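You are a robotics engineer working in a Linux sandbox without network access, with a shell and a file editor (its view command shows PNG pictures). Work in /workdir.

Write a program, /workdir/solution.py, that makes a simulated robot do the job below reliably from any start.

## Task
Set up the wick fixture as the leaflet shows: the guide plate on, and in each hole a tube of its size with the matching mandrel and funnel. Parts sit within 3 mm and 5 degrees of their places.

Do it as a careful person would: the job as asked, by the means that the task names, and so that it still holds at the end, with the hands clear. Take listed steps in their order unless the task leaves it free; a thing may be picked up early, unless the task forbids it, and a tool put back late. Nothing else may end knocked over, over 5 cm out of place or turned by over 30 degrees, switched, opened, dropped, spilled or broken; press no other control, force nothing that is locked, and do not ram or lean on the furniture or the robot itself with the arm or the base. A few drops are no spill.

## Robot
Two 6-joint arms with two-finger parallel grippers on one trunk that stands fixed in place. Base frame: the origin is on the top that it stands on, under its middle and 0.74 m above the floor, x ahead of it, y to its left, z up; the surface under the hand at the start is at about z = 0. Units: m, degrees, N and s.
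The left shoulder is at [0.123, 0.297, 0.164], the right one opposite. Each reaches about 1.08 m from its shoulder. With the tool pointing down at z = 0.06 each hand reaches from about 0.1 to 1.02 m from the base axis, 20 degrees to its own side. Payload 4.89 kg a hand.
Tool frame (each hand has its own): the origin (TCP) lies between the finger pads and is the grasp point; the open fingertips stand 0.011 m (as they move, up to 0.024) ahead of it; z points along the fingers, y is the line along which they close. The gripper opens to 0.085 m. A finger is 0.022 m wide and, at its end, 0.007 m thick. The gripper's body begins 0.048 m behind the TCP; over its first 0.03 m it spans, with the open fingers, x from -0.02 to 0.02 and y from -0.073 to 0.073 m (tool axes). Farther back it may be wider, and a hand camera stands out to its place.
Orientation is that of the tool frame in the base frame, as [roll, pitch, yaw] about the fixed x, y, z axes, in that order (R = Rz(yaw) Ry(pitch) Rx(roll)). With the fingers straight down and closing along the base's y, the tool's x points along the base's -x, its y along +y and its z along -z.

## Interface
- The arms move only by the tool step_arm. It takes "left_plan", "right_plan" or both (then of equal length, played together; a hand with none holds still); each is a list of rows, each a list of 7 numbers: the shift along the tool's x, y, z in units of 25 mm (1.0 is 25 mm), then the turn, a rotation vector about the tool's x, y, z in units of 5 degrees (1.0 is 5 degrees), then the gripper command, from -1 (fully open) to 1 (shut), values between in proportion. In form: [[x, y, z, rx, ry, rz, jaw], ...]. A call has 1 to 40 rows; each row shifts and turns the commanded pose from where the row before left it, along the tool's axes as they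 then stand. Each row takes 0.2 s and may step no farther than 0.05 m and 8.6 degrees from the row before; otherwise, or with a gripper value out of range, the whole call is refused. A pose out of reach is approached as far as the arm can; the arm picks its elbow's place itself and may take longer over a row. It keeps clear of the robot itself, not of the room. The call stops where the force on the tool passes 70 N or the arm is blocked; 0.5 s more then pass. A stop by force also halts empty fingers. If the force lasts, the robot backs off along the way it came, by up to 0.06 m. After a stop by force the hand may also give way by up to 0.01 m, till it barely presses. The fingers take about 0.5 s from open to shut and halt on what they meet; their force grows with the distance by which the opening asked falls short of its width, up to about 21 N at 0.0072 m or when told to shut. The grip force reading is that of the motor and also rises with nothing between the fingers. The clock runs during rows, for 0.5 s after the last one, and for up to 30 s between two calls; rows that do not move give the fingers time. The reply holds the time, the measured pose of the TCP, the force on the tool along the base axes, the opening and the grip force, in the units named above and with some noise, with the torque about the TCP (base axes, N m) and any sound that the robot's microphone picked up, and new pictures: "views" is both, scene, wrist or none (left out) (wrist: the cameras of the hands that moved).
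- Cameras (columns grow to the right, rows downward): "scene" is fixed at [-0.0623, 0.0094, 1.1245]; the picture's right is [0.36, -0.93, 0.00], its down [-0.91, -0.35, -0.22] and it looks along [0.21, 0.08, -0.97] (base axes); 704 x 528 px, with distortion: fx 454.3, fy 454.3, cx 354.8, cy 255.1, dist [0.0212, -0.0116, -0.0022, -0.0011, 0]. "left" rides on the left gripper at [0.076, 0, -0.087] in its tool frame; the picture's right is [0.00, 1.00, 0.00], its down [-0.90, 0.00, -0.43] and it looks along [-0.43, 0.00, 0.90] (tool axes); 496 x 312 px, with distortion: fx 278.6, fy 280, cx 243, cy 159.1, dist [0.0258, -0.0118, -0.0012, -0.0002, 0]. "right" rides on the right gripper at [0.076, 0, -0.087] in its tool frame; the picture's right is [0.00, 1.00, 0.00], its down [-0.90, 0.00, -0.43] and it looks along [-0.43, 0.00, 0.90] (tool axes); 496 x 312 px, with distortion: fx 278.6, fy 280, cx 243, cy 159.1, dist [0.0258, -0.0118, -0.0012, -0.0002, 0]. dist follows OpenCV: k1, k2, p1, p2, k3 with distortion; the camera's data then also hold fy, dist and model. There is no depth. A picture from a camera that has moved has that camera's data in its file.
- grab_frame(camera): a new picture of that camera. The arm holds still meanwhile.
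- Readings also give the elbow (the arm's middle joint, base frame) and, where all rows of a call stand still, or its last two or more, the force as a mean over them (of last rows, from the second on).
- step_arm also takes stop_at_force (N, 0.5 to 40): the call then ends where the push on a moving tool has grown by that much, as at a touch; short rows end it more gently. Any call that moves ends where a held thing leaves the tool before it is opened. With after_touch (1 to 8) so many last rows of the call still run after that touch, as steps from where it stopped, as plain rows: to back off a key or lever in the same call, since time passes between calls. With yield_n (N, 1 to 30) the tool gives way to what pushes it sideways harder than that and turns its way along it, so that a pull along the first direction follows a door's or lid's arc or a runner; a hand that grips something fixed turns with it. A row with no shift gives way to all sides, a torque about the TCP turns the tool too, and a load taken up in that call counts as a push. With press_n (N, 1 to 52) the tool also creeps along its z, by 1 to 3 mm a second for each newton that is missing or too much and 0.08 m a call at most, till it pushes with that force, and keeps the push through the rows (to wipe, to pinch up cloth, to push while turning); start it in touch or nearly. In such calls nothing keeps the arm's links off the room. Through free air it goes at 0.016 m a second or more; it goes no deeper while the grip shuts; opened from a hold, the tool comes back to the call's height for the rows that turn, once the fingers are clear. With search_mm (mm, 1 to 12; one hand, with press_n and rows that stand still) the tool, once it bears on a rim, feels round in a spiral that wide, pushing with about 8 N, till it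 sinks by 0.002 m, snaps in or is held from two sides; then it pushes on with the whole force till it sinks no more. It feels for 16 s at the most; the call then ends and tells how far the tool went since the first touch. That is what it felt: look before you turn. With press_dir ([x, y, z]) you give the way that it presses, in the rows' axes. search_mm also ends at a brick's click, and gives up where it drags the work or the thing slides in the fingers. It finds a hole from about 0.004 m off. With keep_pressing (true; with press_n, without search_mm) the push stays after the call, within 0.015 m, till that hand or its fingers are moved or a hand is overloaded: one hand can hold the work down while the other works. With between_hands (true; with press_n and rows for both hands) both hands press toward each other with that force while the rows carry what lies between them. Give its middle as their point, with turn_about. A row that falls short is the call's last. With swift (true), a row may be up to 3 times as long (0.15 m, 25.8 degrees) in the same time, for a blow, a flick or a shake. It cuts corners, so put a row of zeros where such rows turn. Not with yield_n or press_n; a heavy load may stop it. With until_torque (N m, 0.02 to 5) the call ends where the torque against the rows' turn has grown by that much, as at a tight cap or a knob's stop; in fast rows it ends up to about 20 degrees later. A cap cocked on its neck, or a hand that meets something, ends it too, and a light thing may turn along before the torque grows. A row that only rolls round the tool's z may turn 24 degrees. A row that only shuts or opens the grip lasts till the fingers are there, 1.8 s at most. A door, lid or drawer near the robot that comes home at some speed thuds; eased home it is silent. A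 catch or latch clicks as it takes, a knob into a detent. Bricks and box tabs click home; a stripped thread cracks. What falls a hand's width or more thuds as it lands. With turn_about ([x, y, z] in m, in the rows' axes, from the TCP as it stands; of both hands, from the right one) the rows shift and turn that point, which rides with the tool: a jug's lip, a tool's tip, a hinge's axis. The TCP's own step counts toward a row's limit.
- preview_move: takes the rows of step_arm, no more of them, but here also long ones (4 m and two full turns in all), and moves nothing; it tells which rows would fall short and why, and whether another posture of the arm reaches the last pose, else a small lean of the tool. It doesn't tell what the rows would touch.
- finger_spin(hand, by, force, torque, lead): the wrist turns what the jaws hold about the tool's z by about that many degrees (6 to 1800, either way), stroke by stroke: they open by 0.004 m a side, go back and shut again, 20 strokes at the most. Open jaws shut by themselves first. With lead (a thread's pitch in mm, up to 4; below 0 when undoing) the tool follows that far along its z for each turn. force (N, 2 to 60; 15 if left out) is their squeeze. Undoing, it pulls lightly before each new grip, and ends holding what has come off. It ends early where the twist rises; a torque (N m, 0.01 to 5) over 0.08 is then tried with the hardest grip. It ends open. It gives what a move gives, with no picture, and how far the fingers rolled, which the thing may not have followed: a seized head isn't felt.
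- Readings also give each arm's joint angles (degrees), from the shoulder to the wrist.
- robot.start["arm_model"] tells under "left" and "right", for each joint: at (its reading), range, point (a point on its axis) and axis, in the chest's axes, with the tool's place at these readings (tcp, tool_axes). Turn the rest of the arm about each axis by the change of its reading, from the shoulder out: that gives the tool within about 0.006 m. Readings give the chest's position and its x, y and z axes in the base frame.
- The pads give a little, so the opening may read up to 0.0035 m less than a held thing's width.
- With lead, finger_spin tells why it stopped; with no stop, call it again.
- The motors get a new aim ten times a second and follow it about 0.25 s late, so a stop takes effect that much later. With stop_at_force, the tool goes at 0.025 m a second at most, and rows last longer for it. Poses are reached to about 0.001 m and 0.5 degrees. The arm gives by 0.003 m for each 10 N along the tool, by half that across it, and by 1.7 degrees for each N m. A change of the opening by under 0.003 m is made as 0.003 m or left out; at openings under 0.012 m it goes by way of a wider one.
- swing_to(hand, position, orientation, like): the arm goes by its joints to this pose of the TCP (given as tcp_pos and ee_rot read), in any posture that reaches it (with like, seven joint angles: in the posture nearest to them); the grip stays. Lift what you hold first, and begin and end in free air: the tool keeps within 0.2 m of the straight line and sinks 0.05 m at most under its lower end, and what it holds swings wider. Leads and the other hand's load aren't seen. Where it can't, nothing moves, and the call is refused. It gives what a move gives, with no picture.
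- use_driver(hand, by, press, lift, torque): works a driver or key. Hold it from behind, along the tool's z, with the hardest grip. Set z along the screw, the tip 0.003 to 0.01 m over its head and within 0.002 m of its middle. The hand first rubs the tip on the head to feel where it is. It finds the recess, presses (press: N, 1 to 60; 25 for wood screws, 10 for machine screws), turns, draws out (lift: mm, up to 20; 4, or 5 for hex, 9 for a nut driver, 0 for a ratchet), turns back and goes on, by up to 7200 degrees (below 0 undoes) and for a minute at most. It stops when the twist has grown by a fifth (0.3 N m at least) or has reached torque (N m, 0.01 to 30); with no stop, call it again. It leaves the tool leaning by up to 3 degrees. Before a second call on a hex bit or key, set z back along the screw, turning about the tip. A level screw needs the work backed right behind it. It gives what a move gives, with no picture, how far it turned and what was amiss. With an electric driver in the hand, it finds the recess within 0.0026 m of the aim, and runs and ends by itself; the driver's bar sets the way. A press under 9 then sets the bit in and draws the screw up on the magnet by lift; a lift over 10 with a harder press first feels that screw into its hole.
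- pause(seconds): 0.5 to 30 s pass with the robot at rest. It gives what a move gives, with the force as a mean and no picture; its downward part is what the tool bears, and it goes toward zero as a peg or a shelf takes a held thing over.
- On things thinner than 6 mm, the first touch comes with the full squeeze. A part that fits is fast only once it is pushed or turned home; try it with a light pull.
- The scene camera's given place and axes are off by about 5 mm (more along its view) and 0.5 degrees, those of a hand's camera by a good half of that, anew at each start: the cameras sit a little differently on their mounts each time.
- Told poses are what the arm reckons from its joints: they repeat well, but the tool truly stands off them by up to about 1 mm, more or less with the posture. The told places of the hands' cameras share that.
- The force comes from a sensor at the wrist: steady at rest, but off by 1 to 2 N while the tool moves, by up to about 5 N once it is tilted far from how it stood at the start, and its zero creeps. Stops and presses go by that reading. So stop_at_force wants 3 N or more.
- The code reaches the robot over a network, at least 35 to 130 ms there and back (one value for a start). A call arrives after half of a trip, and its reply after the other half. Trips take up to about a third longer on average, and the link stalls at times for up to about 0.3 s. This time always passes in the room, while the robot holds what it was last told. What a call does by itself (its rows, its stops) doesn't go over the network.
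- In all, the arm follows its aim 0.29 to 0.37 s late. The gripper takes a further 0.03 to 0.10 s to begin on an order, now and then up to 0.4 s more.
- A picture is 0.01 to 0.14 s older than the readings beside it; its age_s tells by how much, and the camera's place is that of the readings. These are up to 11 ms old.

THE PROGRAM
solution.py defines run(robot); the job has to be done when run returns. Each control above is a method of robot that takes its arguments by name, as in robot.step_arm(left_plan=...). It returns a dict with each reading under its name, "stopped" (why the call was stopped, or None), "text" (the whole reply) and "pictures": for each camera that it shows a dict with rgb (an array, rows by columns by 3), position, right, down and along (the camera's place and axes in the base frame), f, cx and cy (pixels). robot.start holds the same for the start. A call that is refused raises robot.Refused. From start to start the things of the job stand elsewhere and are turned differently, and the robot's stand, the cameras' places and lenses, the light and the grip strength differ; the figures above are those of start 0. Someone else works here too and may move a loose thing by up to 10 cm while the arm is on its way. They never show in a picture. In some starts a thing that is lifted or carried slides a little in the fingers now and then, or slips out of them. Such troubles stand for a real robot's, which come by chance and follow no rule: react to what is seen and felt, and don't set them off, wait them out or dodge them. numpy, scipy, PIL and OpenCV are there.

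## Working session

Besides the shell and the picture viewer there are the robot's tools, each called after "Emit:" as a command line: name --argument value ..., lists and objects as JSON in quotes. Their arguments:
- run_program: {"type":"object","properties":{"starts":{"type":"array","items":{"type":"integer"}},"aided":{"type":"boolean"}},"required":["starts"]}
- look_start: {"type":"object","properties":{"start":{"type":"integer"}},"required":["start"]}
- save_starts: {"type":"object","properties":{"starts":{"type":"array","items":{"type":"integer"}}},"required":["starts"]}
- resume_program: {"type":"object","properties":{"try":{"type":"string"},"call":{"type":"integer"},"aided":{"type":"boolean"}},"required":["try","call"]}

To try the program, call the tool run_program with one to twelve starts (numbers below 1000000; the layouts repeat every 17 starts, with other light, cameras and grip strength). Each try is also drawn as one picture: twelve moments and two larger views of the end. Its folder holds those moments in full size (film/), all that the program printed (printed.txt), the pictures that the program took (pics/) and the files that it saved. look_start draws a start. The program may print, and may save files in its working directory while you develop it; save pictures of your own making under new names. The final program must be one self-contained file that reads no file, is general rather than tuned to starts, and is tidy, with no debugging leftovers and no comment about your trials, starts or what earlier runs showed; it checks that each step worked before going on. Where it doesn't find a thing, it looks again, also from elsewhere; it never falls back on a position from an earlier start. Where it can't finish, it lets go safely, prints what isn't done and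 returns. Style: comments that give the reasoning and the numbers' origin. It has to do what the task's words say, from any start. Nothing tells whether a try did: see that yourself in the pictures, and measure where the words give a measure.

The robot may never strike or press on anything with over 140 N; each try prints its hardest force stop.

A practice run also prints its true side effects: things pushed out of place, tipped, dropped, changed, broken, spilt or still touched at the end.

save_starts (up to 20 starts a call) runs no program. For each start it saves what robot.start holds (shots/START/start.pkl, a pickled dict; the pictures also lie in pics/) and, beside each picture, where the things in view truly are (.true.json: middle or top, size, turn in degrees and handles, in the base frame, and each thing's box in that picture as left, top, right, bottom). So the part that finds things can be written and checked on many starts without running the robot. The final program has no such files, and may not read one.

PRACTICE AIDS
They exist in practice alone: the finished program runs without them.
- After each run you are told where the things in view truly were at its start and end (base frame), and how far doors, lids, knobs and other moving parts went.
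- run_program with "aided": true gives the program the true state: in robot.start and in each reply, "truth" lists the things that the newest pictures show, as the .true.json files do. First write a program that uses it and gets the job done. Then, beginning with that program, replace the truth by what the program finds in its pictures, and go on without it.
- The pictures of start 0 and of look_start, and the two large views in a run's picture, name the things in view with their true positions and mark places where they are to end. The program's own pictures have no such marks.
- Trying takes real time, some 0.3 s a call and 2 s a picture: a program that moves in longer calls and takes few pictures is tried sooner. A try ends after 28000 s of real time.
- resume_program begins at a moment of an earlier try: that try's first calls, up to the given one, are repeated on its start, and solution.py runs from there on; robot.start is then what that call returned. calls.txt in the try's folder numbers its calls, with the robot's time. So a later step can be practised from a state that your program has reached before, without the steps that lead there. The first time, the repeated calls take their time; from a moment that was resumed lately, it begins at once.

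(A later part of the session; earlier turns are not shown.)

```bash
cd /workdir; cat dev/p5_place.py
```

```text
# ---------------------------------------------------------------- what is known of the table

@dataclass(eq=False)
class Part:
    kind: str
    wide: bool              # None for a rod till the fingers have measured it
    pose: np.ndarray
    seat: int = None        # which of SEATS it has been put in; the plate counts as in seat 0
    held: np.ndarray = None                         # its pose in the tool frame while it is gripped
    tried: list = field(default_factory=list)       # the plans made for it so far

    @property
    def shape(self):
        return PLATE if self.kind == "plate" else SHAPES[self.kind, self.wide is not False]

    @property
    def width(self):
        return PLATE_SIZE[1] if self.kind == "plate" else 2 * self.shape.radius

    @property
    def middle(self):
        return apply(self.pose, (0, 0, 0 if self.kind == "plate" else self.shape.length / 2))

    @property
    def is_rod(self):
        return self.kind in ("tube", "mandrel")

    @property
    def fallen(self):
        return self.kind != "plate" and lean(self.pose) > 10

    @property
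    def opening(self):
        """The fingers' opening on the way to it and back: less room to spare where it may lie in a corner."""
        return self.width + 2 * (0.005 if self.fallen else 0.009)

    @property
    def approach(self):
        """From how far above its grasp the hand goes straight down."""
        return 0.045 if self.fallen else KINDS[self.kind].grip_depth + HOVER

    @contextmanager
    def supposed_at(self, pose):
        """For a while, count the part at a pose, and then again where it last rested."""
        rested, self.pose = self.pose, pose
        try:
            yield
        finally:
            self.pose = rested

    def __str__(self):
        return {True: "wide ", False: "narrow ", None: ""}[self.wide] + self.kind

    def solid(self):
        if self.kind == "plate":
            return bar_solid(self.pose, PLATE_SIZE)
        return cylinder(*apply(self.pose, [(0, 0, 0), (0, 0, self.shape.length)]), self.shape.radius)

    def balls(self, pose):
        """Rows of x, y, z, radius that fill the part at this pose."""
        if self.kind == "plate":
            centres = list(itertools.product(np.linspace(-0.115, 0.115, 20), (-0.012, 0, 0.012), [-0.005]))
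            radii = np.full(len(centres), 0.0065)
        else:
            radius, length = self.shape.radius, self.shape.length
            heights = np.linspace(radius, length - radius, int(length / radius))
            centres, radii = heights[:, None] * UP, np.full(len(heights), 1.1 * radius)
        return np.column_stack([apply(pose, centres), radii])

    def gap(self, pose, solids):
        balls = self.balls(pose)
        return gap_to_solids(balls[None, :, :3], balls[:, 3], solids)[0]


def leaflet_solids(leaflet):
    """The sheet in strips, each as thick as the stand behind it, and the stand's foot."""
    strip = SHEET_HEIGHT / 6
    sheet = [Solid(leaflet @ frame(pitch=SHEET_LEAN) @ frame((0.025, 0, (row + 0.5) * strip + 2 * MM)),
                   (0.027, SHEET_WIDTH / 2, strip / 2)) for row in range(6)]
    return sheet + [Solid(leaflet @ frame((0.6 * STAND_DEPTH, 0, 0.04)), (0.4 * STAND_DEPTH, SHEET_WIDTH / 2, 0.04))]


def rack_holes(rack):
    return [rack @ frame((seat, 0, RACK_FLOOR - RACK_SIZE[2])) for seat in SEATS]


def copper(views, rack):
    """How much redder than blue the rods in a rack look."""
    points = np.vstack([apply(hole, np.linspace(0.05, 0.10, 12)[:, None] * UP) for hole in rack_holes(rack)])
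    colours = []
    for view in views:
        _, index, shown = view.shows(apply(inverse(view.camera), points))
        colours.append(view.image[index][shown])
    red, green, blue = np.vstack(colours).T
    return float(np.mean((red - blue) / (red + green + blue + 40)))


PARKED = (0.44, 0.50, 0.36, 0, 0)
# Where the left hand takes its survey pictures (x, y, z, yaw, pitch); the right one mirrors it.
# All are above the leaflet.  The second round sees what the arms and the leaflet hide in the first.
ROUNDS = (((0.38, 0.52, 0.36, 0, 35), (0.50, 0.45, 0.36, 0, 20), (0.44, 0.12, 0.36, 0, 10), (0.32, 0.14, 0.36, 0, 35)),
          ((0.30, 0.58, 0.36, -20, 35), (0.56, 0.52, 0.36, 0, 15), (0.58, 0.30, 0.36, 0, 15),
           (0.30, 0.28, 0.34, -70, 10), (0.20, 0.14, 0.33, -20, 30), (0.34, -0.04, 0.33, 0, 30)))


class Workplace:
    """The two hands, and the things that they have to find and keep clear of."""

    def __init__(self, robot):
        self.hands = [Hand(robot, side) for side in ("left", "right")]
        self.troubles = Setback, robot.Refused
        self.leaflet = self.block = None
        self.racks, self.parts, self.first_views = [], [], []

    def room(self, without=()):
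        """Everything on the table as solids; what has not been found yet may be anywhere."""
        # The table is 1.2 m wide with the fixture in its middle, and furniture stands 0.2 m off its end.
        middle, half = (0.0, 0.68) if self.block is None else (self.block[1, 3], 0.77)
        solids = [Solid(frame((0.9, middle + side * (half + 0.5), 0)), (0.65, 0.5, 0.55)) for side in (-1, 1)]
        if self.leaflet is None:
            return solids + [Solid(frame((0.80, 0, 0)), (0.45, 1.0, 0.27))]
        # It ends some 0.16 m behind the stand's middle; things as tall as the leaflet stand beyond.
        solids += leaflet_solids(self.leaflet) + [Solid(shifted(frame(self.leaflet[:3, 3]), (0.78, 0, 0)), (0.50, 1.5, 0.27))]
        if not self.parts:
            return solids       # till the parts are found, the hands stay above the tallest of them
        solids += self.bars()
        solids += [cylinder(*apply(self.block, [(post, 0, 0), (post, 0, PIN_TOP - BLOCK_SIZE[2])]), 0.006) for post in POSTS]
        return solids + [part.solid() for part in self.parts if part not in without]

    def other(self, hand):
        return self.hands[1 - self.hands.index(hand)]

    def station(self, hand, station):
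        x, y, z, yaw, pitch = station
        return tool((x, y * hand.arm.inward, z), yaw * hand.arm.inward, pitch)

    def gap(self, hand, poses, opening, without=(), load=None):
        """For each pose, the least gap to anything while the other arm is parked."""
        other = self.other(hand)
        robot = MAST + other.arm.solids(self.station(other, PARKED), FULLY_OPEN)
        room_gap, robot_gap = hand.arm.gaps(np.asarray(poses), opening, self.room(without), robot, load)
        return np.minimum(room_gap, robot_gap)

    def go(self, hand, pose, without=(), load=None):
        """Bring a hand to a pose by a clear way."""
        other = self.other(hand)
        room, robot = self.room(without), MAST + other.arm.solids(other.pose, other.opening)
        # The robot has the last word on how near it may come to itself; if it objects, keep farther off.
        for caution in (0.0, 0.25, 0.5, 1.0):
            way = route(hand.coordinates(hand.aim), hand.coordinates(pose),
                        lambda poses: hand.arm.gaps(poses, hand.opening, room, robot, load), caution)
            if way is not None and hand.can_follow(way):
                return hand.follow(way)
            dbg("   no way", hand.side, caution, way is None)  #D
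        raise NoWay(f"the {hand.side} arm finds no clear way")

    def park(self, hand):
        pose = self.station(hand, PARKED)
        if np.linalg.norm((hand.aim - pose)[:3]) > 0.02:
            self.go(hand, pose)

    def call(self, hand):
        """Give the table to this hand."""
        self.park(self.other(hand))

    def look(self, hand, without=()):
        """A picture in which whatever stands in front of other things is marked, save these parts."""
        view, other = hand.look(), self.other(hand)
        # Of its own arm, a camera can see the links from the base to the forearm.
        view.hide_solids(MAST[:4] + hand.arm.solids(hand.pose, hand.opening, 0.01)[:5]
                         + other.arm.solids(other.pose, other.opening, 0.01)[:-1])
        view.hide_hand(other.pose, other.opening)
        if self.leaflet is not None:
            view.hide_solids(leaflet_solids(self.leaflet))
        for part in self.parts:
            if part not in without and part.kind != "plate":
                balls = part.balls(part.pose)
                view.hide_balls(balls[:, :3], balls[:, 3])
        return view

    def look_from(self, hand, pose, without=()):
        """A picture from an empty hand, its fingers out of the way."""
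        self.go(hand, pose)
        if hand.asked_opening < FULLY_OPEN:
            hand.grip(FULLY_OPEN)
        return self.look(hand, without)

    def look_at(self, hand, target, pitches, without=(), earlier=(), dislike=lambda sights: 0, drop=0.0):
        """A picture of a point from the best free place; none if there is no such place.

        It is taken from another side than the earlier ones.  dislike rates lines of sight, and
        the other hand keeps room to go down by drop.
        """
        choices = np.array(list(itertools.product(range(-180, 180, 10), pitches, (0.21, 0.25, 0.30))))
        poses = tools(np.column_stack([np.zeros((len(choices), 3)), choices[:, :2], np.zeros(len(choices))]))
        cameras = poses @ hand.mount.told
        sights = cameras[:, :3, 2]
        poses[:, :3, 3] = target - cameras[:, :3, 3] - choices[:, 2:] * sights
        # With the wrist near the arm's own axis, the elbow swings far for a small move.
        wrists = np.linalg.norm((poses[:, :3, 3] - Arm.REACH_BACK * poses[:, :3, 2] - hand.arm.base)[:, :2], axis=1)
        costs = dislike(sights) + 20 * choices[:, 2] + 0.05 * np.abs(choices[:, 1] - pitches[0]) + 30 * np.maximum(0.25 - wrists, 0)
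        for view in earlier:
            costs[sights @ view.camera[:3, 2] > np.cos(np.radians(28))] = np.inf
        other = self.other(hand)
        robot = MAST + [solid for depth in (0, drop) for solid in other.arm.solids(shifted(other.pose, -depth * UP), other.opening)]
        costs[np.min(hand.arm.gaps(poses, FULLY_OPEN, self.room(), robot), axis=0) < 1.5 * ROOM_MARGIN] = np.inf
        for index in np.argsort(costs)[:min(np.isfinite(costs).sum(), 12):4]:
            with suppress(NoWay):
                return [self.look_from(hand, poses[index], without)]
        return []

    def look_round(self, hand, stations, without=()):
        self.call(hand)
        views = []
        for station in stations:
            with suppress(NoWay):
                views.append(self.look_from(hand, self.station(hand, station), without))
        return views

    def survey(self):
        """Find everything, and learn how both cameras sit."""
        for hand in self.hands:
            if hand.aim[2, 3] < PARKED[2]:
                hand.line_to(shifted(hand.aim, (PARKED[2] - hand.aim[2, 3]) * UP))
        # The hand that is farther out on its own side parks first.
        hands = sorted(self.hands, key=lambda hand: hand.aim[1, 3] * hand.arm.inward)
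        views = []
        for stations in ROUNDS:
            for hand in hands:
                views += self.look_round(hand, stations)
            try:
                if self.block is None:
                    self.find_fixture(views, hands[::-1])
                return self.find_parts(views)
            except Setback as setback:
                dbg("survey setback", setback)  #D
                failure = setback
        raise failure

    def find_fixture(self, views, hands):
        leaflet, share = find_leaflet(views)
        dbg("leaflet", leaflet, share)  #D
        if share < 0.25:
            raise Setback("the leaflet was not found")
        self.leaflet = leaflet
        for view in views:
            view.hide_solids(leaflet_solids(leaflet))
        block, score = find_bars(views, BLOCK, 6)[0]
        dbg("block", block, score)  #D
        if score < 0.4:
            raise Setback("the fixture was not found")
        for hand in hands:
            hand.block = self.calibrate(hand, block)
        self.block = hands[0].block

    def calibrate(self, hand, block):
        """Turning and tilting the hand over the block tells the camera's own error from the block's place."""
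        self.call(hand)
        side = hand.arm.inward
        poses = np.array([tool(block[:3, 3], side * yaw, pitch) @ frame((0, 0, -ahead)) for yaw, pitch, ahead
                          in ((0, 35, 0.19), (50, 0, 0.15), (0, -20, 0.20), (-40, 0, 0.26), (-110, 0, 0.15), (-40, 0, 0.14))])
        views = []
        for pose in poses[self.gap(hand, poses, FULLY_OPEN) > ROBOT_MARGIN]:
            with suppress(NoWay):
                views.append(self.look_from(hand, pose))
        if len(views) < 3:
            raise Setback(f"the {hand.side} hand cannot look at the fixture")
        block, _ = best_match(views, BLOCK, around(block, x=(0.008, 0.002), y=(0.008, 0.002), yaw=(2, 1)), blur=3)
        block, support = calibrate(views, block)
        dbg("calibrated", hand.side, len(views), block, support, hand.mount.fix)  #D
        if support < 0.6:
            raise Setback("the fixture does not look as it should")
        return block

    def bars(self):
        return [bar_solid(self.block, BLOCK_SIZE)] + [bar_solid(rack, RACK_SIZE) for rack in self.racks]

    def of_table(self, views):
        """Copies of views with the block and the racks marked, which hide funnels and look much like the plate."""
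        views = copy.deepcopy(views)
        for view in views:
            view.hide_solids(self.bars())
        return views

    def find_parts(self, views):
        # Long straight edges abound, so a rack is known by the rods that stand in it.
        stem = SHAPES["tube", False].sunk(RACK_SIZE[2])
        racks = [(np.mean([best_match(views, stem, around(hole, x=(0.003, 0.001), y=(0.003, 0.001)), blur=1.0)[1]
                           for hole in rack_holes(rack)]), rack) for rack, _ in find_bars(views, RACK, 24)[:6]]
        racks = sorted(racks, key=lambda pair: -pair[0])
        dbg("racks", np.array([r[0] for r in racks]), *[r[1] for r in racks[:2]], [copper(views, r[1]) for r in racks[:2]])  #D
        if len(racks) < 2 or racks[1][0] < 0.3:
            raise Setback("the racks were not found")
        racks = sorted((rack for _, rack in racks[:2]), key=lambda rack: -copper(views, rack))
        parts = [Part(kind, None, hole) for kind, rack in zip(("tube", "mandrel"), racks) for hole in rack_holes(rack)]
        self.racks, self.first_views = racks, views
        views = self.of_table(views)
        plates = [match for match in find_bars(views, PLATE, 16) if np.linalg.norm((match[0] - self.block)[:2, 3]) > 0.04]
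        dbg("plate", plates[0][0], [round(s, 2) for _, s in plates[:3]])  #D
        if not plates or plates[0][1] < 0.45:
            raise Setback("the guide plate was not found")
        parts.append(Part("plate", None, plates[0][0]))
        for wide in (True, False):
            for place, strength in funnel_candidates(views, wide, 2):
                dbg("funnel", wide, place, strength)  #D
                if strength < 0.15:
                    raise Setback("a funnel was not found")
                parts.append(Part("funnel", wide, frame((*place, 0))))
        self.parts = parts
```

```bash
cd /workdir; cat dev/p6_sight.py
```

```text
# ------------------------------------------------------------------------ seeing where a part is

SEEN = 0.33             # least score of a part that is there; a true fit scores 0.45 to 0.9


@dataclass
class Kind:
    """How a kind of part is held and where it ends."""
    grip_depth: float       # how far below its top the fingertips go
    seated: float           # height of its origin in the finished fixture
    entry: float            # height of its origin when it just touches what it goes into or onto
    push: float             # N that end a careful descent; the reading wanders by 2 N
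    slack: float = 0.0045   # how far from its seat's height it counts as home; a catch holds it 8 mm or more above
    seen: float = SEEN      # least score at rest


# In the leaflet's order.  A mandrel can only catch on its tube's rim, and its thin, bright steel shows poorly.
KINDS = {"plate": Kind(0.0075, PLATE_TOP, PIN_TOP + PLATE_SIZE[2], 6.0),
         "tube": Kind(0.027, 0.008, PLATE_TOP, 5.0),
         "mandrel": Kind(0.022, 0.0205, 0.118, 4.0, slack=0.010, seen=0.23),
         "funnel": Kind(0.015, 0.108, 0.1455, 4.0)}
FROM_THE_SIDE, FROM_ABOVE = (-40, -30, -20), (15, 30, 0, -15)       # pitches of a hand that looks


class Sight(Workplace):
    """Measures parts on the table, in the fingers and in the fixture, and finds lost ones."""

    def in_seat(self, kind, seat=0):
        return next((part for part in self.parts if part.kind == kind and part.seat == seat), None)

    def free_seat(self, part):
        if part.kind == "plate":
            return 0
        return next((seat for seat, wide in enumerate(SEAT_IS_WIDE)
                     if part.wide in (wide, None) and not self.in_seat(part.kind, seat)), None)

    def goal(self, block, part, seat):
        along = 0 if part.kind == "plate" else SEATS[seat]
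        return block @ frame((along, 0, KINDS[part.kind].seated - BLOCK_SIZE[2]))

    def locate(self, views, part):
        """Fit a part that rests about where it was last seen; tells how well the pictures bear it out."""
        level = frame(part.middle, heading(part.pose[:2, 0]))
        if part.is_rod and not part.fallen:
            # From above, a thin rod cannot be told to a millimetre; the hole that it stands in can.
            rack = min(self.racks, key=lambda rack: np.linalg.norm((rack - part.pose)[:2, 3]))
            if np.abs(inverse(rack) @ part.pose)[0, 3] > RACK_SIZE[0] / 2:
                return 1.0      # it stands in the fixture, where examine() has just measured it
            rack, _ = best_match(views, RACK, around(rack, x=(0.004, 0.001), y=(0.004, 0.001), yaw=(1, 1)))
            rack, support = fit(views, RACK, rack, (2, 2, 0.1, 0.05, 0.05, 1))
            part.pose = min(rack_holes(rack), key=lambda hole: np.linalg.norm((hole - part.pose)[:2, 3]))
        else:
            turn = 0 if part.kind == "funnel" else 2
            grid = around(part.pose, level, x=(0.010, 0.001), y=(0.010, 0.001), yaw=(turn, 1))
            pose, _ = best_match(views, part.shape, grid, stay=0.03)
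            part.pose, support = fit(views, part.shape, pose, (3, 3, 0.1, 0.05, 0.05, 2), level)
        dbg("  located", part, part.pose, support, truth_of(part))  #D
        return support

    def watch(self, hand, part, seat):
        """The other hand's pictures of a part in this hand over its seat, from two sides."""
        def dislike(sights):
            # Best is a look along the jaws' line, about which the part can swing, and not along the row of seats.
            level = unit(sights * (1, 1, 0))
            return 10 * (1 - np.abs(level @ hand.aim[:3, 1])) + 30 * np.maximum(np.abs(level @ self.block[:3, 0]) - 0.88, 0)

        views = []
        for _ in range(2):
            views += self.look_at(self.other(hand), shifted(part.pose, 0.02 * UP)[:3, 3], FROM_THE_SIDE,
                                  [part, self.in_seat("tube", seat)], views, dislike, part.pose[2, 3] - KINDS[part.kind].seated)
        return views

    def in_hand(self, hand, views, part):
        """Where a part now sits in the fingers, and its score.

        It can slide and swing between the pads, but not across them.
        """
        pads = hand.pose @ frame((0, 0, fingertip(hand.opening) - PAD))
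        spread = (1.5, 0.7, 1, 0.5, 1, 0.5)
        near = dict(x=(0.002, 0.0005), z=(0.003, 0.001), pitch=(1.5, 0.5))
        stayed = settle(views, part.shape, around(part.pose, pads, **near), spread, pads)
        far, _ = best_match(views, part.shape, around(part.pose, pads, x=(0.008, 0.002), z=(0.012, 0.003), pitch=(30, 1)), stay=0.1)
        slid = settle(views, part.shape, around(far, pads, **near), spread, pads)
        # Reflections in the metal can pass for a slide, so one has to fit clearly better.
        pose, score = slid if slid[1] > stayed[1] + 0.03 else stayed
        dbg("  in hand", inverse(pads) @ pose @ inverse(part.pose) @ pads, stayed[1], slid[1], "opening", hand.opening, len(views), truth_of(part, pose))  #D
        return pose, score

    def sight_seat(self, hand, views, part, seat):
        """The part's goal as these pictures show it, from the thing that it goes into or onto."""
        goal = self.goal(hand.block, part, seat)
        if part.kind == "plate":
            return goal         # the block is fixed, and each arm has measured it
        if part.kind == "tube":
            pose, support = fit(views, PLATE, self.in_seat("plate").pose, (1, 1, 0.1, 0.05, 0.05, 0.3))
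            if support < 0.35:
                raise Setback("the plate is not seen on its posts")
            goal[:2, 3] = apply(pose, (SEATS[seat], 0, 0))[:2]
        else:
            tube = self.in_seat("tube", seat)
            shape = self.outside_seat(tube)
            pose, _ = best_match(views, shape, around(self.goal(hand.block, tube, seat), x=(0.002, 0.0005), y=(0.002, 0.0005)))
            pose, support = fit(views, shape, pose, (1, 1, 0.1, 0.3, 0.3, 0.05), pose @ frame(shape.length * UP), (2, 1.5, 1.5))
            goal[:2, 3] = apply(pose, shape.length * UP)[:2]
        dbg("  seat", goal, support, (goal - self.goal(hand.block, part, seat))[:2, 3] * 1000)  #D
        # The play in the holes is about a millimetre, so the block alone does where the view is poor.
        return goal if support > 0.5 else self.goal(hand.block, part, seat)

    def outside_seat(self, part):
        """What shows of a part that is home."""
        kind = KINDS[part.kind]
        return part.shape.sunk(kind.entry - kind.seated) if part.is_rod else part.shape

    def at_seat(self, views, part, goal):
        """The pose and score of a part that is home or has caught a little above."""
        grid = around(shifted(goal, 0.006 * UP), x=(0.002, 0.001), y=(0.002, 0.001), z=(0.009, 0.001))
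        pose, _ = best_match(views, self.outside_seat(part), grid, blur=1.0)
        return settle(views, self.outside_seat(part), [pose], (0.7, 0.7, 1, 0.5, 0.5, 0.5))

    def is_home(self, part, goal, pose, score):
        error = inverse(goal) @ pose
        dbg("check", part, error, score, truth_of(part, pose))  #D
        kind = KINDS[part.kind]
        return (score > kind.seen and np.linalg.norm(error[:2, 3]) < 3 * MM and abs(error[2, 3]) < kind.slack
                and lean(error) < (1.5 if part.kind == "plate" else 4))

    # -- finding a part again

    def resting_pose(self, views, part, guess):
        """The pose and score of a part near a guess, in whichever way it has come to rest."""
        shape = part.shape
        if part.kind == "plate":
            grid = around(guess, x=(0.010, 0.002), y=(0.010, 0.002), yaw=(3, 1))
            return settle(views, shape, grid, (3, 3, 0.1, 0.05, 0.05, 2))
        if part.kind == "funnel":
            level = frame(apply(guess, shape.length / 2 * UP))
            ways = [frame((*level[:2, 3], 0)), frame((*level[:2, 3], shape.length), pitch=180)]
            ways += [lying(shape, level[:2, 3], yaw) for yaw in range(0, 360, 15)]
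            return max((settle(views, shape, around(way, level, x=(0.014, 0.002), y=(0.014, 0.002)), (2, 2, 0.1, 0.05, 0.05, 8), level)
                        for way in ways), key=lambda match: match[1])
        if lean(guess) > 10:
            return match_fallen_rod(views, shape, guess, self.bars() + [self.in_seat("plate").solid()])
        grid = around(guess, x=(0.002, 0.001), y=(0.002, 0.001), pitch=(2, 1), roll=(2, 1))
        return guess, best_match(views, shape.sunk(RACK_SIZE[2]), grid, blur=1.0)[1]

    def examine(self, part, guess, seat=None):
        """Look closely from three sides whether a part is about there, or in that seat, and how."""
        part.pose = guess
        target = part.middle + (0.03 * UP if part.is_rod and not part.fallen else 0)

        def dislike(sights):
            # Nothing should stand in the way, and only views across a fallen rod tell how high it lies.
            lines = target - sights[:, None] * np.linspace(0.015, 0.10, 10)[:, None]
            blocked = gap_to_solids(lines, 0.005, self.room([part])) < 0
            return 20 * blocked * (seat is None) + 10 * part.fallen * np.abs(sights @ guess[:3, 2])

        for hand in sorted(self.hands, key=lambda hand: -target[1] * hand.arm.inward):
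            self.call(hand)
            views = []
            for _ in range(3):
                pitches = FROM_ABOVE if seat is None else FROM_THE_SIDE + (0,)
                views += self.look_at(hand, target, pitches, [part], views, dislike)
            if len(views) > 1:
                break
        else:
            return False
        if seat is not None:
            part.pose, score = self.at_seat(views, part, guess)
            part.seat = seat if self.is_home(part, guess, part.pose, score) else None
        else:
            part.pose, score = self.resting_pose(views, part, guess)
        dbg("examined", part, part.pose, lean(part.pose), score, len(views), truth_of(part))  #D
        # Anywhere but home, a part has more ways to be mistaken.
        return part.seat is not None or score > KINDS[part.kind].seen + 0.04

    def guesses(self, views, part):
        """Where pictures from high above suggest a part, best first."""
        if part.kind == "plate":
            return [pose for pose, score in find_bars(self.of_table(views), PLATE, 16)[:3] if score > 0.3]
        if part.kind == "funnel":
            spots = funnel_candidates(self.of_table(views), part.wide, 3)
            return [frame((*place, 0)) for place, strength in spots if strength > 0.1]
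        rack = self.racks[part.kind == "mandrel"]
        apart, at_fixture = [], []
        for pose in find_fallen_rods(views, self.first_views, part.shape):
            level = level_at(part.shape, pose)
            # A rod rolls some 0.2 m from where it falls.  The plate's edges are new too, so they pass for one.
            if np.linalg.norm(np.linspace(rack, self.block, 10)[:, :2, 3] - level[:2, 3], axis=1).min() < 0.35:
                (at_fixture if (np.abs(inverse(self.block) @ level)[:2, 3] < (0.14, 0.035)).all() else apart).append(pose)
        # On or in its own rack it is hard to tell from the other rods at this distance.
        on_rack = shifted(lying(part.shape, rack[:2, 3], heading(rack[:2, 0])), RACK_SIZE[2] * UP)
        holes = [hole for hole in rack_holes(rack)
                 if all(np.linalg.norm((hole - other.pose)[:2, 3]) > 0.01 for other in self.parts if other is not part)]
        return apart[:2] + [on_rack] + holes + at_fixture[:3]

    def find_again(self, part, near_seat):
        """Look where a part was to go, where it last rested, and then over the whole table."""
        last, seat = part.pose, self.free_seat(part)
        if near_seat and seat is not None and self.examine(part, self.goal(self.block, part, seat), seat):
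            return
        if last[2, 3] < 0.05 and self.examine(part, last):
            return
        views = []
        for stations in ROUNDS:
            for hand in self.hands:
                views += self.look_round(hand, stations, [part])
            if any(self.examine(part, guess) for guess in self.guesses(views, part)):
                return
        part.pose = last
        raise Setback(f"the {part} is not to be found")
```

```bash
cd /workdir; cat dev/p7_job.py
```

```text
# ------------------------------------------------------------------------------------ the job

HOVER = 0.010           # gap at which the hand stops for a last look
TIGHT = 0.003           # least gap to other things at a grasp
TRIES = 10              # for each part; one that has fallen into a corner takes five


def grasps(part, anywhere=False):
    """Tool poses that take a part as it rests, with what speaks against each.

    To go into the fixture it is held by its top; to be laid elsewhere it may be held anywhere.
    """
    depth, axis = KINDS[part.kind].grip_depth, part.pose[:3, 2]
    if part.kind == "plate":
        tops = [(apply(part.pose, (along, 0, 0)), 200 * abs(along)) for along in (0, -0.02, 0.02)]
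        yaws = heading(part.pose[:2, 0]) + np.array([0, 180])
    else:
        shares = np.linspace(1, 0.25, 5) if anywhere and part.is_rod and part.fallen else [1]
        tops = [(apply(part.pose, share * part.shape.length * UP), 10 * abs(share - 0.625)) for share in shares]
        yaws = np.arange(-180, 180, 15) if abs(axis[2]) > 0.98 else heading(axis) + np.array([0, 180])
    # A part that has fallen over is taken aslant, so that the hand can turn it by 90 degrees.
    pitches = (35, -35, 45, -45, 55, 25, -25) if part.fallen and not anywhere else (0, 15, -15, 30, -25, 45, 55)
    poses, costs = [], []
    for (top, cost), yaw, pitch in itertools.product(tops, yaws, pitches):
        # The pads' lowest corner goes to the grip depth, but keeps a millimetre off the table.
        corner = PAD * (np.cos(np.radians(pitch)) + abs(np.sin(np.radians(pitch))))
        pads = top + ((0.008 if part.fallen else corner) - depth) * axis
        pads[2] = max(pads[2], corner + MM)
        poses.append(tool(pads, yaw, pitch) @ frame((0, 0, PAD - fingertip(part.width))))
        costs.append(cost + 0.1 * abs(pitch) + 0.01 * abs(wrap(yaw)))
    return np.array(poses), np.array(costs)


def raised(poses, height):
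    poses = np.array(poses)
    poses[..., 2, 3] += height
    return poses


def tightness(gaps):
    """The cost of a gap: none from the usual margin up, and no way at all under the least."""
    return np.where(gaps < TIGHT, np.inf, np.maximum(ROOM_MARGIN - gaps, 0) / MM)


class NoGrasp(Setback):
    """There is no room for a hand at a part."""


@dataclass
class Plan:
    cost: float
    hand: Hand = None
    grasp: np.ndarray = None
    stopover: np.ndarray = None     # where a part is laid that cannot go straight to its seat


class Job(Sight):
    """Takes the parts to the fixture, one by one."""

    # -- choosing how to hold a part

    def column(self, hand, poses, rise, part):
        """The least gap while the open hand goes straight up from each pose."""
        return np.min([self.gap(hand, raised(poses, height), part.opening, [part])
                       for height in (0, rise / 2, rise)], axis=0)

    def way_out(self, part, pose):
        """How far a part at this pose has to rise to be free of what it stands in or on."""
        heights = np.arange(0.02, 0.13, 0.005)
        balls = part.balls(pose)
        free = gap_to_solids(balls[:, :3] + heights[:, None, None] * UP, balls[:, 3], self.room([part])) > HOVER
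        return heights[free.argmax()]

    def setting(self, hand, part, held, goal):
        """The best tool pose that has a held part at its goal, and its cost; round parts may be turned at will."""
        if part.kind == "plate":
            turns = (0, 180)
        else:
            # On its side, it is turned so that the jaws are level.
            turns = range(0, 360, 15) if lean(goal) < 10 else np.array([90, 270]) - heading(held[1, :2])
        poses = np.array([goal @ frame(yaw=turn) for turn in turns]) @ inverse(held)
        yaws, pitches, _ = np.transpose([tool_angles(pose) for pose in poses])
        costs = tightness(self.column(hand, poses, self.way_out(part, goal), part)) + 0.03 * np.abs(yaws)
        costs[(poses[:, 2, 2] > -0.4) | (np.abs(pitches) > 66)] = np.inf
        return poses[costs.argmin()], costs.min()

    def options(self, part, hands, anywhere=False):
        """The grasps for which there is room, best first; ones like those that have failed come later."""
        poses, costs = grasps(part, anywhere)
        plans = []
        for hand in hands:
            total = costs + tightness(self.column(hand, poses, part.approach, part))
            # Other things being equal, each hand keeps to its own side.
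            total += 2 * (part.pose[1, 3] * hand.arm.inward < 0)
            for failed in part.tried:
                total += 6 * (failed.hand is hand) * (np.abs(poses - failed.grasp)[:, :3].sum(axis=(1, 2)) < 0.1)
            plans += [Plan(cost, hand, pose) for cost, pose in zip(total, poses) if np.isfinite(cost)]
        return sorted(plans, key=lambda plan: plan.cost)

    def cheapest(self, part, options, goal):
        """The option that best serves both ends of the trip to a goal."""
        best = Plan(np.inf)
        for option in options:
            if option.cost < best.cost:
                cost = option.cost + self.setting(option.hand, part, inverse(option.grasp) @ part.pose, goal)[1]
                best = min(best, Plan(cost, option.hand, option.grasp), key=lambda plan: plan.cost)
        return best

    def stopovers(self, part, goal):
        """Poses on free table, nearest first, from which a part could be taken to its goal."""
        places = itertools.product(np.arange(0.15, self.leaflet[0, 3] + 0.1, 0.06),
                                   self.block[1, 3] + np.arange(-0.48, 0.5, 0.06))
        # Close to its own base an arm has too little room to turn the hand.
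        solids = self.room([part]) + MAST + [cylinder(hand.arm.base, hand.arm.base + UP, 0.21) for hand in self.hands]
        for place in sorted(places, key=lambda place: np.linalg.norm(place - part.middle[:2])):
            for yaw in range(0, 360, 45):
                pose = frame((*place, PLATE_SIZE[2]), yaw) if part.kind == "plate" else lying(part.shape, place, yaw)
                # It may roll a little when it is let go.
                if part.gap(pose, solids) > 0.04:
                    with part.supposed_at(pose):
                        cost = self.cheapest(part, self.options(part, self.hands)[:12], goal).cost
                    if cost < 16:
                        yield pose

    def plan(self, part, hands):
        """How to take a part to its seat, or else to a place from which that can be done."""
        seat = self.free_seat(part)
        if seat is None:
            raise Setback(f"there is no seat left for a {part}")
        goal = self.goal(self.block, part, seat)
        plan = self.cheapest(part, self.options(part, hands), goal)
        if plan.hand is None:
            options = self.options(part, hands, anywhere=True)[:40]
            for stopover in itertools.islice(self.stopovers(part, goal), 30 if options else 0):
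                plan = self.cheapest(part, options, stopover)
                if plan.hand is not None:
                    plan.stopover = stopover
                    break
            else:
                raise NoGrasp(f"no hand can take the {part} where it is")
        dbg("plan", part, plan.hand.side, plan.cost, plan.grasp[:3, 3], tool_angles(plan.grasp), plan.stopover)  #D
        return plan

    # -- moving a part

    def way_to_open(self, part):
        """The direction, across or along a fallen part, in which it soonest comes to where a hand can take it."""
        rested, room = part.pose, self.room([part])
        level = level_at(part.shape, rested)
        ways = [level[:3, 1], -level[:3, 1], level[:3, 0], -level[:3, 0]]
        least = min(part.gap(rested, room), 0) - MM
        for distance in np.arange(0.01, 0.15, 0.01):
            ways = [way for way in ways if part.gap(shifted(rested, distance * way), room) > least]
            for way in ways:
                with part.supposed_at(shifted(rested, distance * way)):
                    if self.options(part, self.hands, anywhere=True):
                        return way
        raise Setback(f"the {part} lies out of the hands' reach")

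    def draw_aside(self, part):
        """Draw a part that lies too near to something toward the open, under the shut fingertips.

        If it rolls it comes along by half of the stroke, so the stroke is twice what they reach beyond it.
        """
        balls, way = part.balls(part.pose), self.way_to_open(part)
        choices = list(itertools.product((0.004, 0.008, 0.012, 0.018), balls[::2], (0, 180)))
        poses = np.array([tool(ball[:3] + part.shape.radius * UP + (PAD - beyond) * way, heading(way) + turn)
                          @ frame((0, 0, -fingertip(0))) for beyond, ball, turn in choices])
        strokes = np.array([2 * beyond * way for beyond, _, _ in choices])
        ends = np.array([shifted(pose, stroke) for pose, stroke in zip(poses, strokes)])
        options = []
        for hand in self.hands:
            gaps = np.min([self.gap(hand, each, 0, [part]) for each in (poses, raised(poses, 0.03), ends)], axis=0)
            options += [(5 * max(2 - gap / MM, 0) - beyond / MM + 100 * np.linalg.norm(ball[:3] - part.middle), gap, hand, pose, stroke)
                        for gap, (beyond, ball, _), pose, stroke in zip(gaps, choices, poses, strokes)]
        _, gap, hand, pose, stroke = min(options, key=lambda option: option[0])
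        dbg("roll out", hand.side, gap, pose, stroke)  #D
        # The way down is felt, so fingers that graze the leaflet on it do no harm.
        if gap < -0.006:
            return
        self.call(hand)
        hand.grip(0.0)
        self.go(hand, raised(pose, 0.03))
        hand.feel(-0.036 * UP, 3.0, 2 * MM)
        hand.wipe(stroke, 3.0)
        part.pose = shifted(part.pose, stroke * (1 + abs(way @ part.pose[:3, 2])) / 2)

    def approach(self, part):
        """Bring an open hand over a part, looking twice on the way; returns the plan for it."""
        plan = self.plan(part, self.hands)
        hand, above = plan.hand, part.approach
        try:
            self.call(hand)
            over = raised(plan.grasp, above)
            stands = np.array([over @ frame((0, 0, -0.05)), raised(over, 0.05), over])
            self.go(hand, stands[np.minimum(self.gap(hand, stands, hand.opening), ROOM_MARGIN).argmax()])
            hand.grip(part.opening)
            views = [self.look(hand, [part])]
            if self.locate(views, part) < 0.4:
                raise Setback(f"the {part} is not where it was")
            plan = self.plan(part, [hand])
            self.go(hand, raised(plan.grasp, above))
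        finally:
            part.tried.append(plan)
        views.append(self.look(hand, [part]))
        before = part.pose
        if self.locate(views[1:], part) < 0.4 or np.linalg.norm((part.pose - before)[:3, 3]) > 5 * MM:
            raise Setback(f"the {part} has moved")
        self.locate(views, part)
        poses, _ = grasps(part, plan.stopover is not None)
        plan.grasp = poses[np.linalg.norm((poses - plan.grasp)[:, :3], axis=(1, 2)).argmin()]
        hand.line_to(raised(plan.grasp, above))
        return plan

    def grip(self, hand, part, grasp):
        """Go down onto a part and take it."""
        hand.feel((grasp - hand.aim)[2, 3] * UP, 4.0)
        if np.linalg.norm((hand.pose - grasp)[:3, 3]) > 2.5 * MM:
            raise Setback(f"the fingers did not get to the {part}")
        hand.grip(0.0)
        dbg("gripped", hand.opening, hand.force, (hand.pose - grasp)[:3, 3] * 1000)  #D
        if abs(hand.opening - part.width) > 0.0035:
            hand.grip(part.opening)
            raise Setback(f"the fingers missed the {part}")
        if part.is_rod:
            # The two sizes are 2 mm apart, and the opening reads them to 0.4 mm.
            part.wide = bool(hand.opening > SHAPES[part.kind, True].radius + SHAPES[part.kind, False].radius + 0.2 * MM)
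        part.held = inverse(hand.pose) @ part.pose
        part.held[1, 3] -= apply(inverse(hand.pose), part.middle)[1]        # the jaws have centred it
        self.look(hand)  #D
        dbg("  closed", truth_of(part, hand.pose @ part.held))  #D

    def check_grip(self, hand, part):
        if not hand.holding:
            raise Setback(f"the {part} has slipped out")

    def draw_out(self, hand, part, height):
        """Lift a held part straight up.  One that binds would take other things along, so it is left in."""
        start = hand.aim
        free = hand.feel(height * UP, 8.0, 2 * MM + height / 10)
        self.check_grip(hand, part)
        if not free:
            hand.feel((start - hand.aim)[2, 3] * UP, 8.0)
            self.let_go(hand, part)
            raise Setback(f"the {part} binds")

    def carry(self, hand, part, pose):
        self.go(hand, pose, [part], part.balls(part.held))
        self.check_grip(hand, part)

    def line_up(self, hand, part, seat):
        """Hold a part over its seat and measure both, till they agree; returns the tool pose that has it home."""
        kind = KINDS[part.kind]
        pose, cost = self.setting(hand, part, part.held, self.goal(hand.block, part, seat))
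        if np.isinf(cost):
            raise Setback(f"the {part} cannot be set down as it is held")
        for _ in range(4):
            self.carry(hand, part, raised(pose, kind.entry - kind.seated + 2 * HOVER))
            with part.supposed_at(hand.pose @ part.held):
                # A hand's own camera looks along a rod and cannot tell its lean; the plate it sees well.
                views = [] if part.kind == "plate" else self.watch(hand, part, seat)
                views.append(self.look(hand, [part, self.in_seat("tube", seat)]))
                now, score = self.in_hand(hand, views, part)
            if score < SEEN:
                raise Setback(f"the {part} is not seen in the fingers")
            part.held, balls = inverse(hand.pose) @ now, part.balls(now)
            for view in views:
                view.hide_balls(balls[:, :3], balls[:, 3])
            goal = self.sight_seat(hand, views, part, seat)
            if part.kind == "plate":
                goal = goal @ frame(yaw=180 * (goal[:3, 0] @ now[:3, 0] < 0))
            else:
                goal = frame(goal[:3, 3]) @ inverse(along_axis(now[:3, 3], now[:3, 2])) @ now
            pose = goal @ inverse(part.held)
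            dbg("  error", inverse(now) @ goal)  #D
            # A small correction comes out true without another look.
            if np.linalg.norm((now - goal)[:2, 3]) < 7 * MM and lean(now) < 3.5:
                return pose
        raise Setback(f"the {part} does not stay still in the fingers")

    def lower(self, hand, part, pose, rise):
        """Lower a held part till the tool is at pose, feeling it past edges; tells whether it got there."""
        kind, before = KINDS[part.kind], np.inf
        hand.line_to(raised(pose, rise))
        while True:
            hand.feel(((pose - hand.pose)[2, 3] - kind.slack) * UP, kind.push)
            self.check_grip(hand, part)
            aside, above = np.linalg.norm((hand.pose - pose)[:2, 3]), (hand.pose - pose)[2, 3]
            dbg("  feel", 0, above * 1000, (hand.pose - pose)[:2, 3] * 1000, hand.force, hand.opening)  #D
            if aside > 7 * MM or above < kind.slack or above > before - 2 * MM:
                return aside < 7 * MM and above < kind.slack
            before = above
            # The holes leave half a millimetre of play, and a tube catches at the top of its cone: first on
            # the plate, and 10 mm above its seat on the block, where only a tilt can move its foot.
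            if part.kind == "tube" and above < 0.015:
                hand.rock(pose, np.r_[(pose @ part.held)[:2, 3], PLATE_TOP - PLATE_SIZE[2] / 2], kind.push)
            else:
                hand.search(kind.push + 1, 3 * MM)

    def let_go(self, hand, part):
        hand.grip(part.opening)
        hand.line_to(raised(hand.aim, KINDS[part.kind].grip_depth + 0.04), 0.02)

    def put(self, hand, part):
        """Seat a held part, and check by eye that it is home."""
        kind, seat = KINDS[part.kind], self.free_seat(part)
        if seat is None:
            raise Setback(f"there is no seat left for a {part}")
        rise = kind.entry - kind.seated + HOVER
        for _ in range(3):
            pose = self.line_up(hand, part, seat)
            if self.lower(hand, part, pose, rise):
                break
            self.draw_out(hand, part, (pose - hand.pose)[2, 3] + rise)
        else:
            raise Setback(f"the {part} does not go home")
        goal = self.goal(hand.block, part, seat)
        # The plays of plate, tube and funnel add up to nearly 3 mm, and a search leaves them all at one side.
        aside = (goal - hand.pose @ part.held)[:3, 3] * (1, 1, 0)
        if part.kind == "funnel" and np.linalg.norm(aside) > MM:
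            hand.feel(aside + 0.5 * MM * UP, kind.push, MM)
        part.pose = goal
        self.let_go(hand, part)
        views = [self.look(eye, [part]) for eye in ([hand] if part.kind == "plate" else self.hands)]
        if not self.is_home(part, goal, *self.at_seat(views, part, goal)):
            raise Setback(f"the {part} does not look home")
        part.seat = seat

    def set_down(self, hand, part, goal):
        """Put a held part on the table or into its rack, and never let it fall."""
        with suppress(Setback):
            self.call(hand)
            pose, rise = self.setting(hand, part, part.held, goal)[0], self.way_out(part, goal)
            self.carry(hand, part, raised(pose, rise + HOVER))
            if part.is_rod and lean(goal) < 10:
                self.lower(hand, part, pose, rise)
        if hand.holding:
            hand.feel(-hand.aim[2, 3] * UP, KINDS[part.kind].push)
            part.pose = hand.pose @ part.held
            self.let_go(hand, part)

    def place(self, part):
        try:
            plan = self.approach(part)
        except NoGrasp:
            if part.fallen:
                self.draw_aside(part)
            raise
        hand, rested = plan.hand, part.pose
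        self.grip(hand, part, plan.grasp)
        try:
            self.draw_out(hand, part, self.way_out(part, rested) + 0.005)
            if plan.stopover is None:
                self.put(hand, part)
        finally:
            if hand.holding:
                self.set_down(hand, part, rested if plan.stopover is None else plan.stopover)

    def withdraw(self):
        """Take both hands straight up from whatever they are at; tells whether one had a part at the fixture."""
        at_fixture = False
        for hand in self.hands:
            if hand.asked_opening < FULLY_OPEN and hand.aim[2, 3] < PARKED[2] - 0.03:
                at_fixture |= bool((np.abs(inverse(self.block) @ hand.pose)[:2, 3] < (0.14, 0.06)).all())
                hand.feel(0.05 * UP, 10.0, 0.01)
        return at_fixture

    def finish(self, part):
        """Seat one part, finding it again after each setback; tells whether it is home."""
        near_seat = None
        for _ in range(TRIES):
            try:
                if near_seat is not None:
                    self.find_again(part, near_seat)
                if part.seat is None:
                    self.place(part)
            except self.troubles as trouble:
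                print(f"{part}: {trouble}")
                dbg("SETBACK", part, trouble, truth_of(part))  #D
            if part.seat is not None:
                return True
            near_seat = self.withdraw()
        return False

    def work(self):
        """Follow the leaflet; a step that cannot be finished ends the job, as the next ones rest on it."""
        for kind in KINDS:
            if not all([self.finish(part) for part in self.parts if part.kind == kind]):
                return


def run(robot):
    job = Job(robot)
    try:
        job.survey()
        job.work()
    except job.troubles as trouble:
        print(f"Stopped: {trouble}")
    for hand in job.hands:
        with suppress(*job.troubles):
            job.park(hand)
    left = [str(part) for part in job.parts if part.seat is None] if job.parts else ["all parts"]
    print("Not in place: " + ", ".join(left) if left else "The fixture is set up.")
```

```bash
cd /workdir; cat dev/devlog.py; ls runs
```

```text
# ======================= development wrapper (not part of the final program) =======================
import pickle as _pickle, time as _time, traceback as _traceback, builtins as _builtins
_LOG = []
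_real_run = run
INJECT = None #INJ
_JOB = [None]
_place = Job.place
def _place2(self, part):
    _JOB[0] = self; self.now = part; return _place(self, part)
Job.place = _place2
Job.wiping = False
_aside = Job.draw_aside
def _aside2(self, part):
    self.wiping = True; return _aside(self, part)
Job.draw_aside = _aside2
_grip = Job.grip
def _grip2(self, *a):
    self.wiping = False; return _grip(self, *a)
Job.grip = _grip2
RESUME = None #RES
def _resumed(robot):
    """RESUME = (run, kind in hand, widths of that kind already seated, its width, last pose or None)"""
    name, kind, done, wide, last = RESUME
    L = _pickle.load(open(f"/workdir/runs/{name}/log.pkl", "rb"))[:90]
    for _, _, r in L:
        for p in (r.get("pictures") or {}).values(): p["rgb"] = cv2.imdecode(np.frombuffer(p["rgb"], np.uint8), 1)
    class Replay:
        Refused = robot.Refused; start = L[0][2]; i = 0
        def __getattr__(s, name):
            def call(**kw):
                s.i += 1; assert L[s.i][0] == name; return L[s.i][2]
            return call
    job = Job(Replay()); job.survey()
    for h in job.hands:
        h.robot = robot; h._read(robot.start); h.aim = h.pose.copy(); h.asked_opening = FULLY_OPEN if h.opening > 0.083 else 0.0 if h.opening < 0.003 else h.opening
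    for k in KINDS:
        P = [p for p in job.parts if p.kind == k]
        for p, w in zip(P, done if k == kind else [None] if k == "plate" else SEAT_IS_WIDE):
            p.wide = w; p.seat = job.free_seat(p); p.pose = job.goal(job.block, p, p.seat)
        if k == kind: break
    part = P[len(done)]; part.wide = wide
    if last: part.pose = frame(np.array(last[0]) / 1000, *last[1])
    job.withdraw()
    try: job.find_again(part, False)
    except Setback as e: dbg("SETBACK", part, e)
    job.finish(part)
    for h in job.hands: job.park(h)
def _pack(reply):
    if not isinstance(reply, dict): return reply
    out = dict(reply)
    if out.get("pictures"):
        out["pictures"] = {c: {**p, "rgb": cv2.imencode(".png", np.ascontiguousarray(p["rgb"]))[1].tobytes()} for c, p in out["pictures"].items()}
    return out
class _Logged:
    def __init__(self, robot):
        self._robot = robot; self.start = robot.start; self.Refused = robot.Refused; self.t = 0.0; self.pics = 0
        _LOG.append(("start", {}, _pack(robot.start)))
        self._rng = np.random.default_rng(int(1e4 * abs(sum(robot.start["left_tcp_pos"])))); self._state = {}; self._drops = 0
    def _inject(self, kw):
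        """emulate a slip-out early in a carry"""
        key = "left_plan" if "left_plan" in kw else "right_plan"; rows = kw[key]; side = key[:-5]
        if rows[-1][6] < 0.99: self._state.pop(side, None); return
        if side not in self._state:
            part = _JOB[0].now
            if _JOB[0].wiping: return
            self._state[side] = "armed" if self._drops < INJECT["max"] and self._rng.random() < INJECT.get(part.kind, 0) / (1 + 5 * (len(part.tried) > INJECT.get('again', 1))) else "no"; return
        if self._state[side] != "armed" or "stop_at_force" in kw or "press_n" in kw or len(rows) < 3: return
        self._state[side] = "no"; self._drops += 1
        k = int(self._rng.integers(0, 5)) + 2 * (_JOB[0].now.kind == 'mandrel'); k = min(k, len(rows) - 2)
        rows = [list(r) for r in rows[:k + 3]]
        for r in rows[k:]: r[6] = 0.0
        self._robot.step_arm(**{key: rows})
        reply = dict(self._robot.step_arm(**{key: [[0, 0, 0, 0, 0, 0, 1]]}))
        reply["stopped"] = "INJECTED: the held thing left the tool"
        _LOG.append(("preview_move", {}, {"text": ""})); _LOG.append(("step_arm", kw, _pack(reply))); dbg("INJECT", k)
        return reply
    def __getattr__(self, name):
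        def call(**kw):
            if name == "step_arm" and INJECT:
                reply = self._inject(kw)
                if reply: return reply
            try:
                reply = getattr(self._robot, name)(**kw)
            except self._robot.Refused as e:
                _LOG.append((name, kw, {"refused": str(e)})); dbg("REFUSED", name, e); raise
            if reply.get("stopped") and not kw.get("stop_at_force"): dbg("STOPPED", reply["stopped"])
            _LOG.append((name, kw, _pack(reply))); self.t = reply.get("time_s", self.t)
            return reply
        return call
_R = [None]
_OUT = open("debug.txt", "w")
def dbg(*a):
    print(f"[{len(_LOG) - 1} t{_R[0].t:.0f}]", *[_fmt(x) for x in a], file=_OUT, flush=True)
import warnings as _w; _w.filterwarnings('ignore', 'Gimbal')
def _fmt(x):
    if isinstance(x, np.ndarray) and x.shape == (4, 4):
        return str(np.round(x[:3, 3] * 1000, 1).tolist()).replace(" ", "") + str(np.round(Rotation.from_matrix(x[:3, :3]).as_euler("xyz", degrees=True)[::-1], 1).tolist()).replace(" ", "")
    if isinstance(x, np.ndarray): return str(np.round(x.astype(float), 4).tolist()).replace(" ", "")
    if isinstance(x, (float, np.floating)): return f"{x:.4g}"
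    return x
def truth_of(part, pose=None):
    """nearest true thing of that kind in the newest reply that has any (aided runs only)"""
    for _, _, r in _LOG[::-1]:
        if r.get("truth") is not None:
            T = [t for t in r["truth"] if (" " + part.kind) in t["name"]]
            if not T: return "T-"
            last = [r for _, _, r in _LOG if "left_tcp_pos" in r][-1]
            c = apply(part.pose if pose is None else pose, (0, 0, -0.005 if part.kind == "plate" else part.shape.length / 2))
            t = min(T, key=lambda t: np.linalg.norm(t["centre"] - c))
            return f"T[{t['name'].split()[0]} {np.round((c - t['centre']) * 1000, 1).tolist()} tilt {t['tilt']} yaw {t['yaw']}]".replace(", ", ",")
    return ""
def run(robot):
    _R[0] = _Logged(robot); t0 = _time.process_time()
    try:
        (_resumed if RESUME else _real_run)(_R[0])
    except Exception:
        dbg(_traceback.format_exc()); print("CRASH", _traceback.format_exc().splitlines()[-1])
    finally:
        _pickle.dump(_LOG, open("log.pkl", "wb"))
        print("calls", len(_LOG), "pics", sum(l[0] == "grab_frame" for l in _LOG), "sim", _R[0].t, "cpu", round(_time.process_time() - t0))
002_start13
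003_start1
004_start1
005_start1
006_start15
007_start5
008_start15
009_start17
009_start18
009_start19
009_start20
009_start21
009_start22
009_start23
009_start24
009_start25
009_start26
009_start27
009_start28
010_start18
011_start18
012_start18
013_start29
013_start30
013_start31
013_start32
013_start33
013_start34
014_start35
014_start36
014_start37
014_start38
014_start39
014_start40
014_start41
014_start42
014_start43
014_start44
014_start45
014_start46
015_start36
015_start44
016_start37
016_start38
016_start39
016_start40
016_start42
016_start43
016_start45
016_start46
017_start38
017_start39
017_start43
017_start46
018_start47
018_start48
018_start49
018_start50
018_start51
018_start52
018_start53
018_start54
018_start55
018_start56
018_start57
018_start58
019_start56
020_start56
021_start48
021_start56
021_start57
021_start59
021_start60
021_start61
022_start29
022_start30
022_start31
022_start32
023_start33
023_start34
023_start35
023_start36
023_start37
024_start33
024_start34
024_start35
024_start36
025_start35
026_start33
027_start34
028_start36
029_start34
030_start36
031_start35
032_start34
033_start62
033_start63
033_start64
033_start65
033_start66
033_start67
033_start68
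033_start69
033_start70
```

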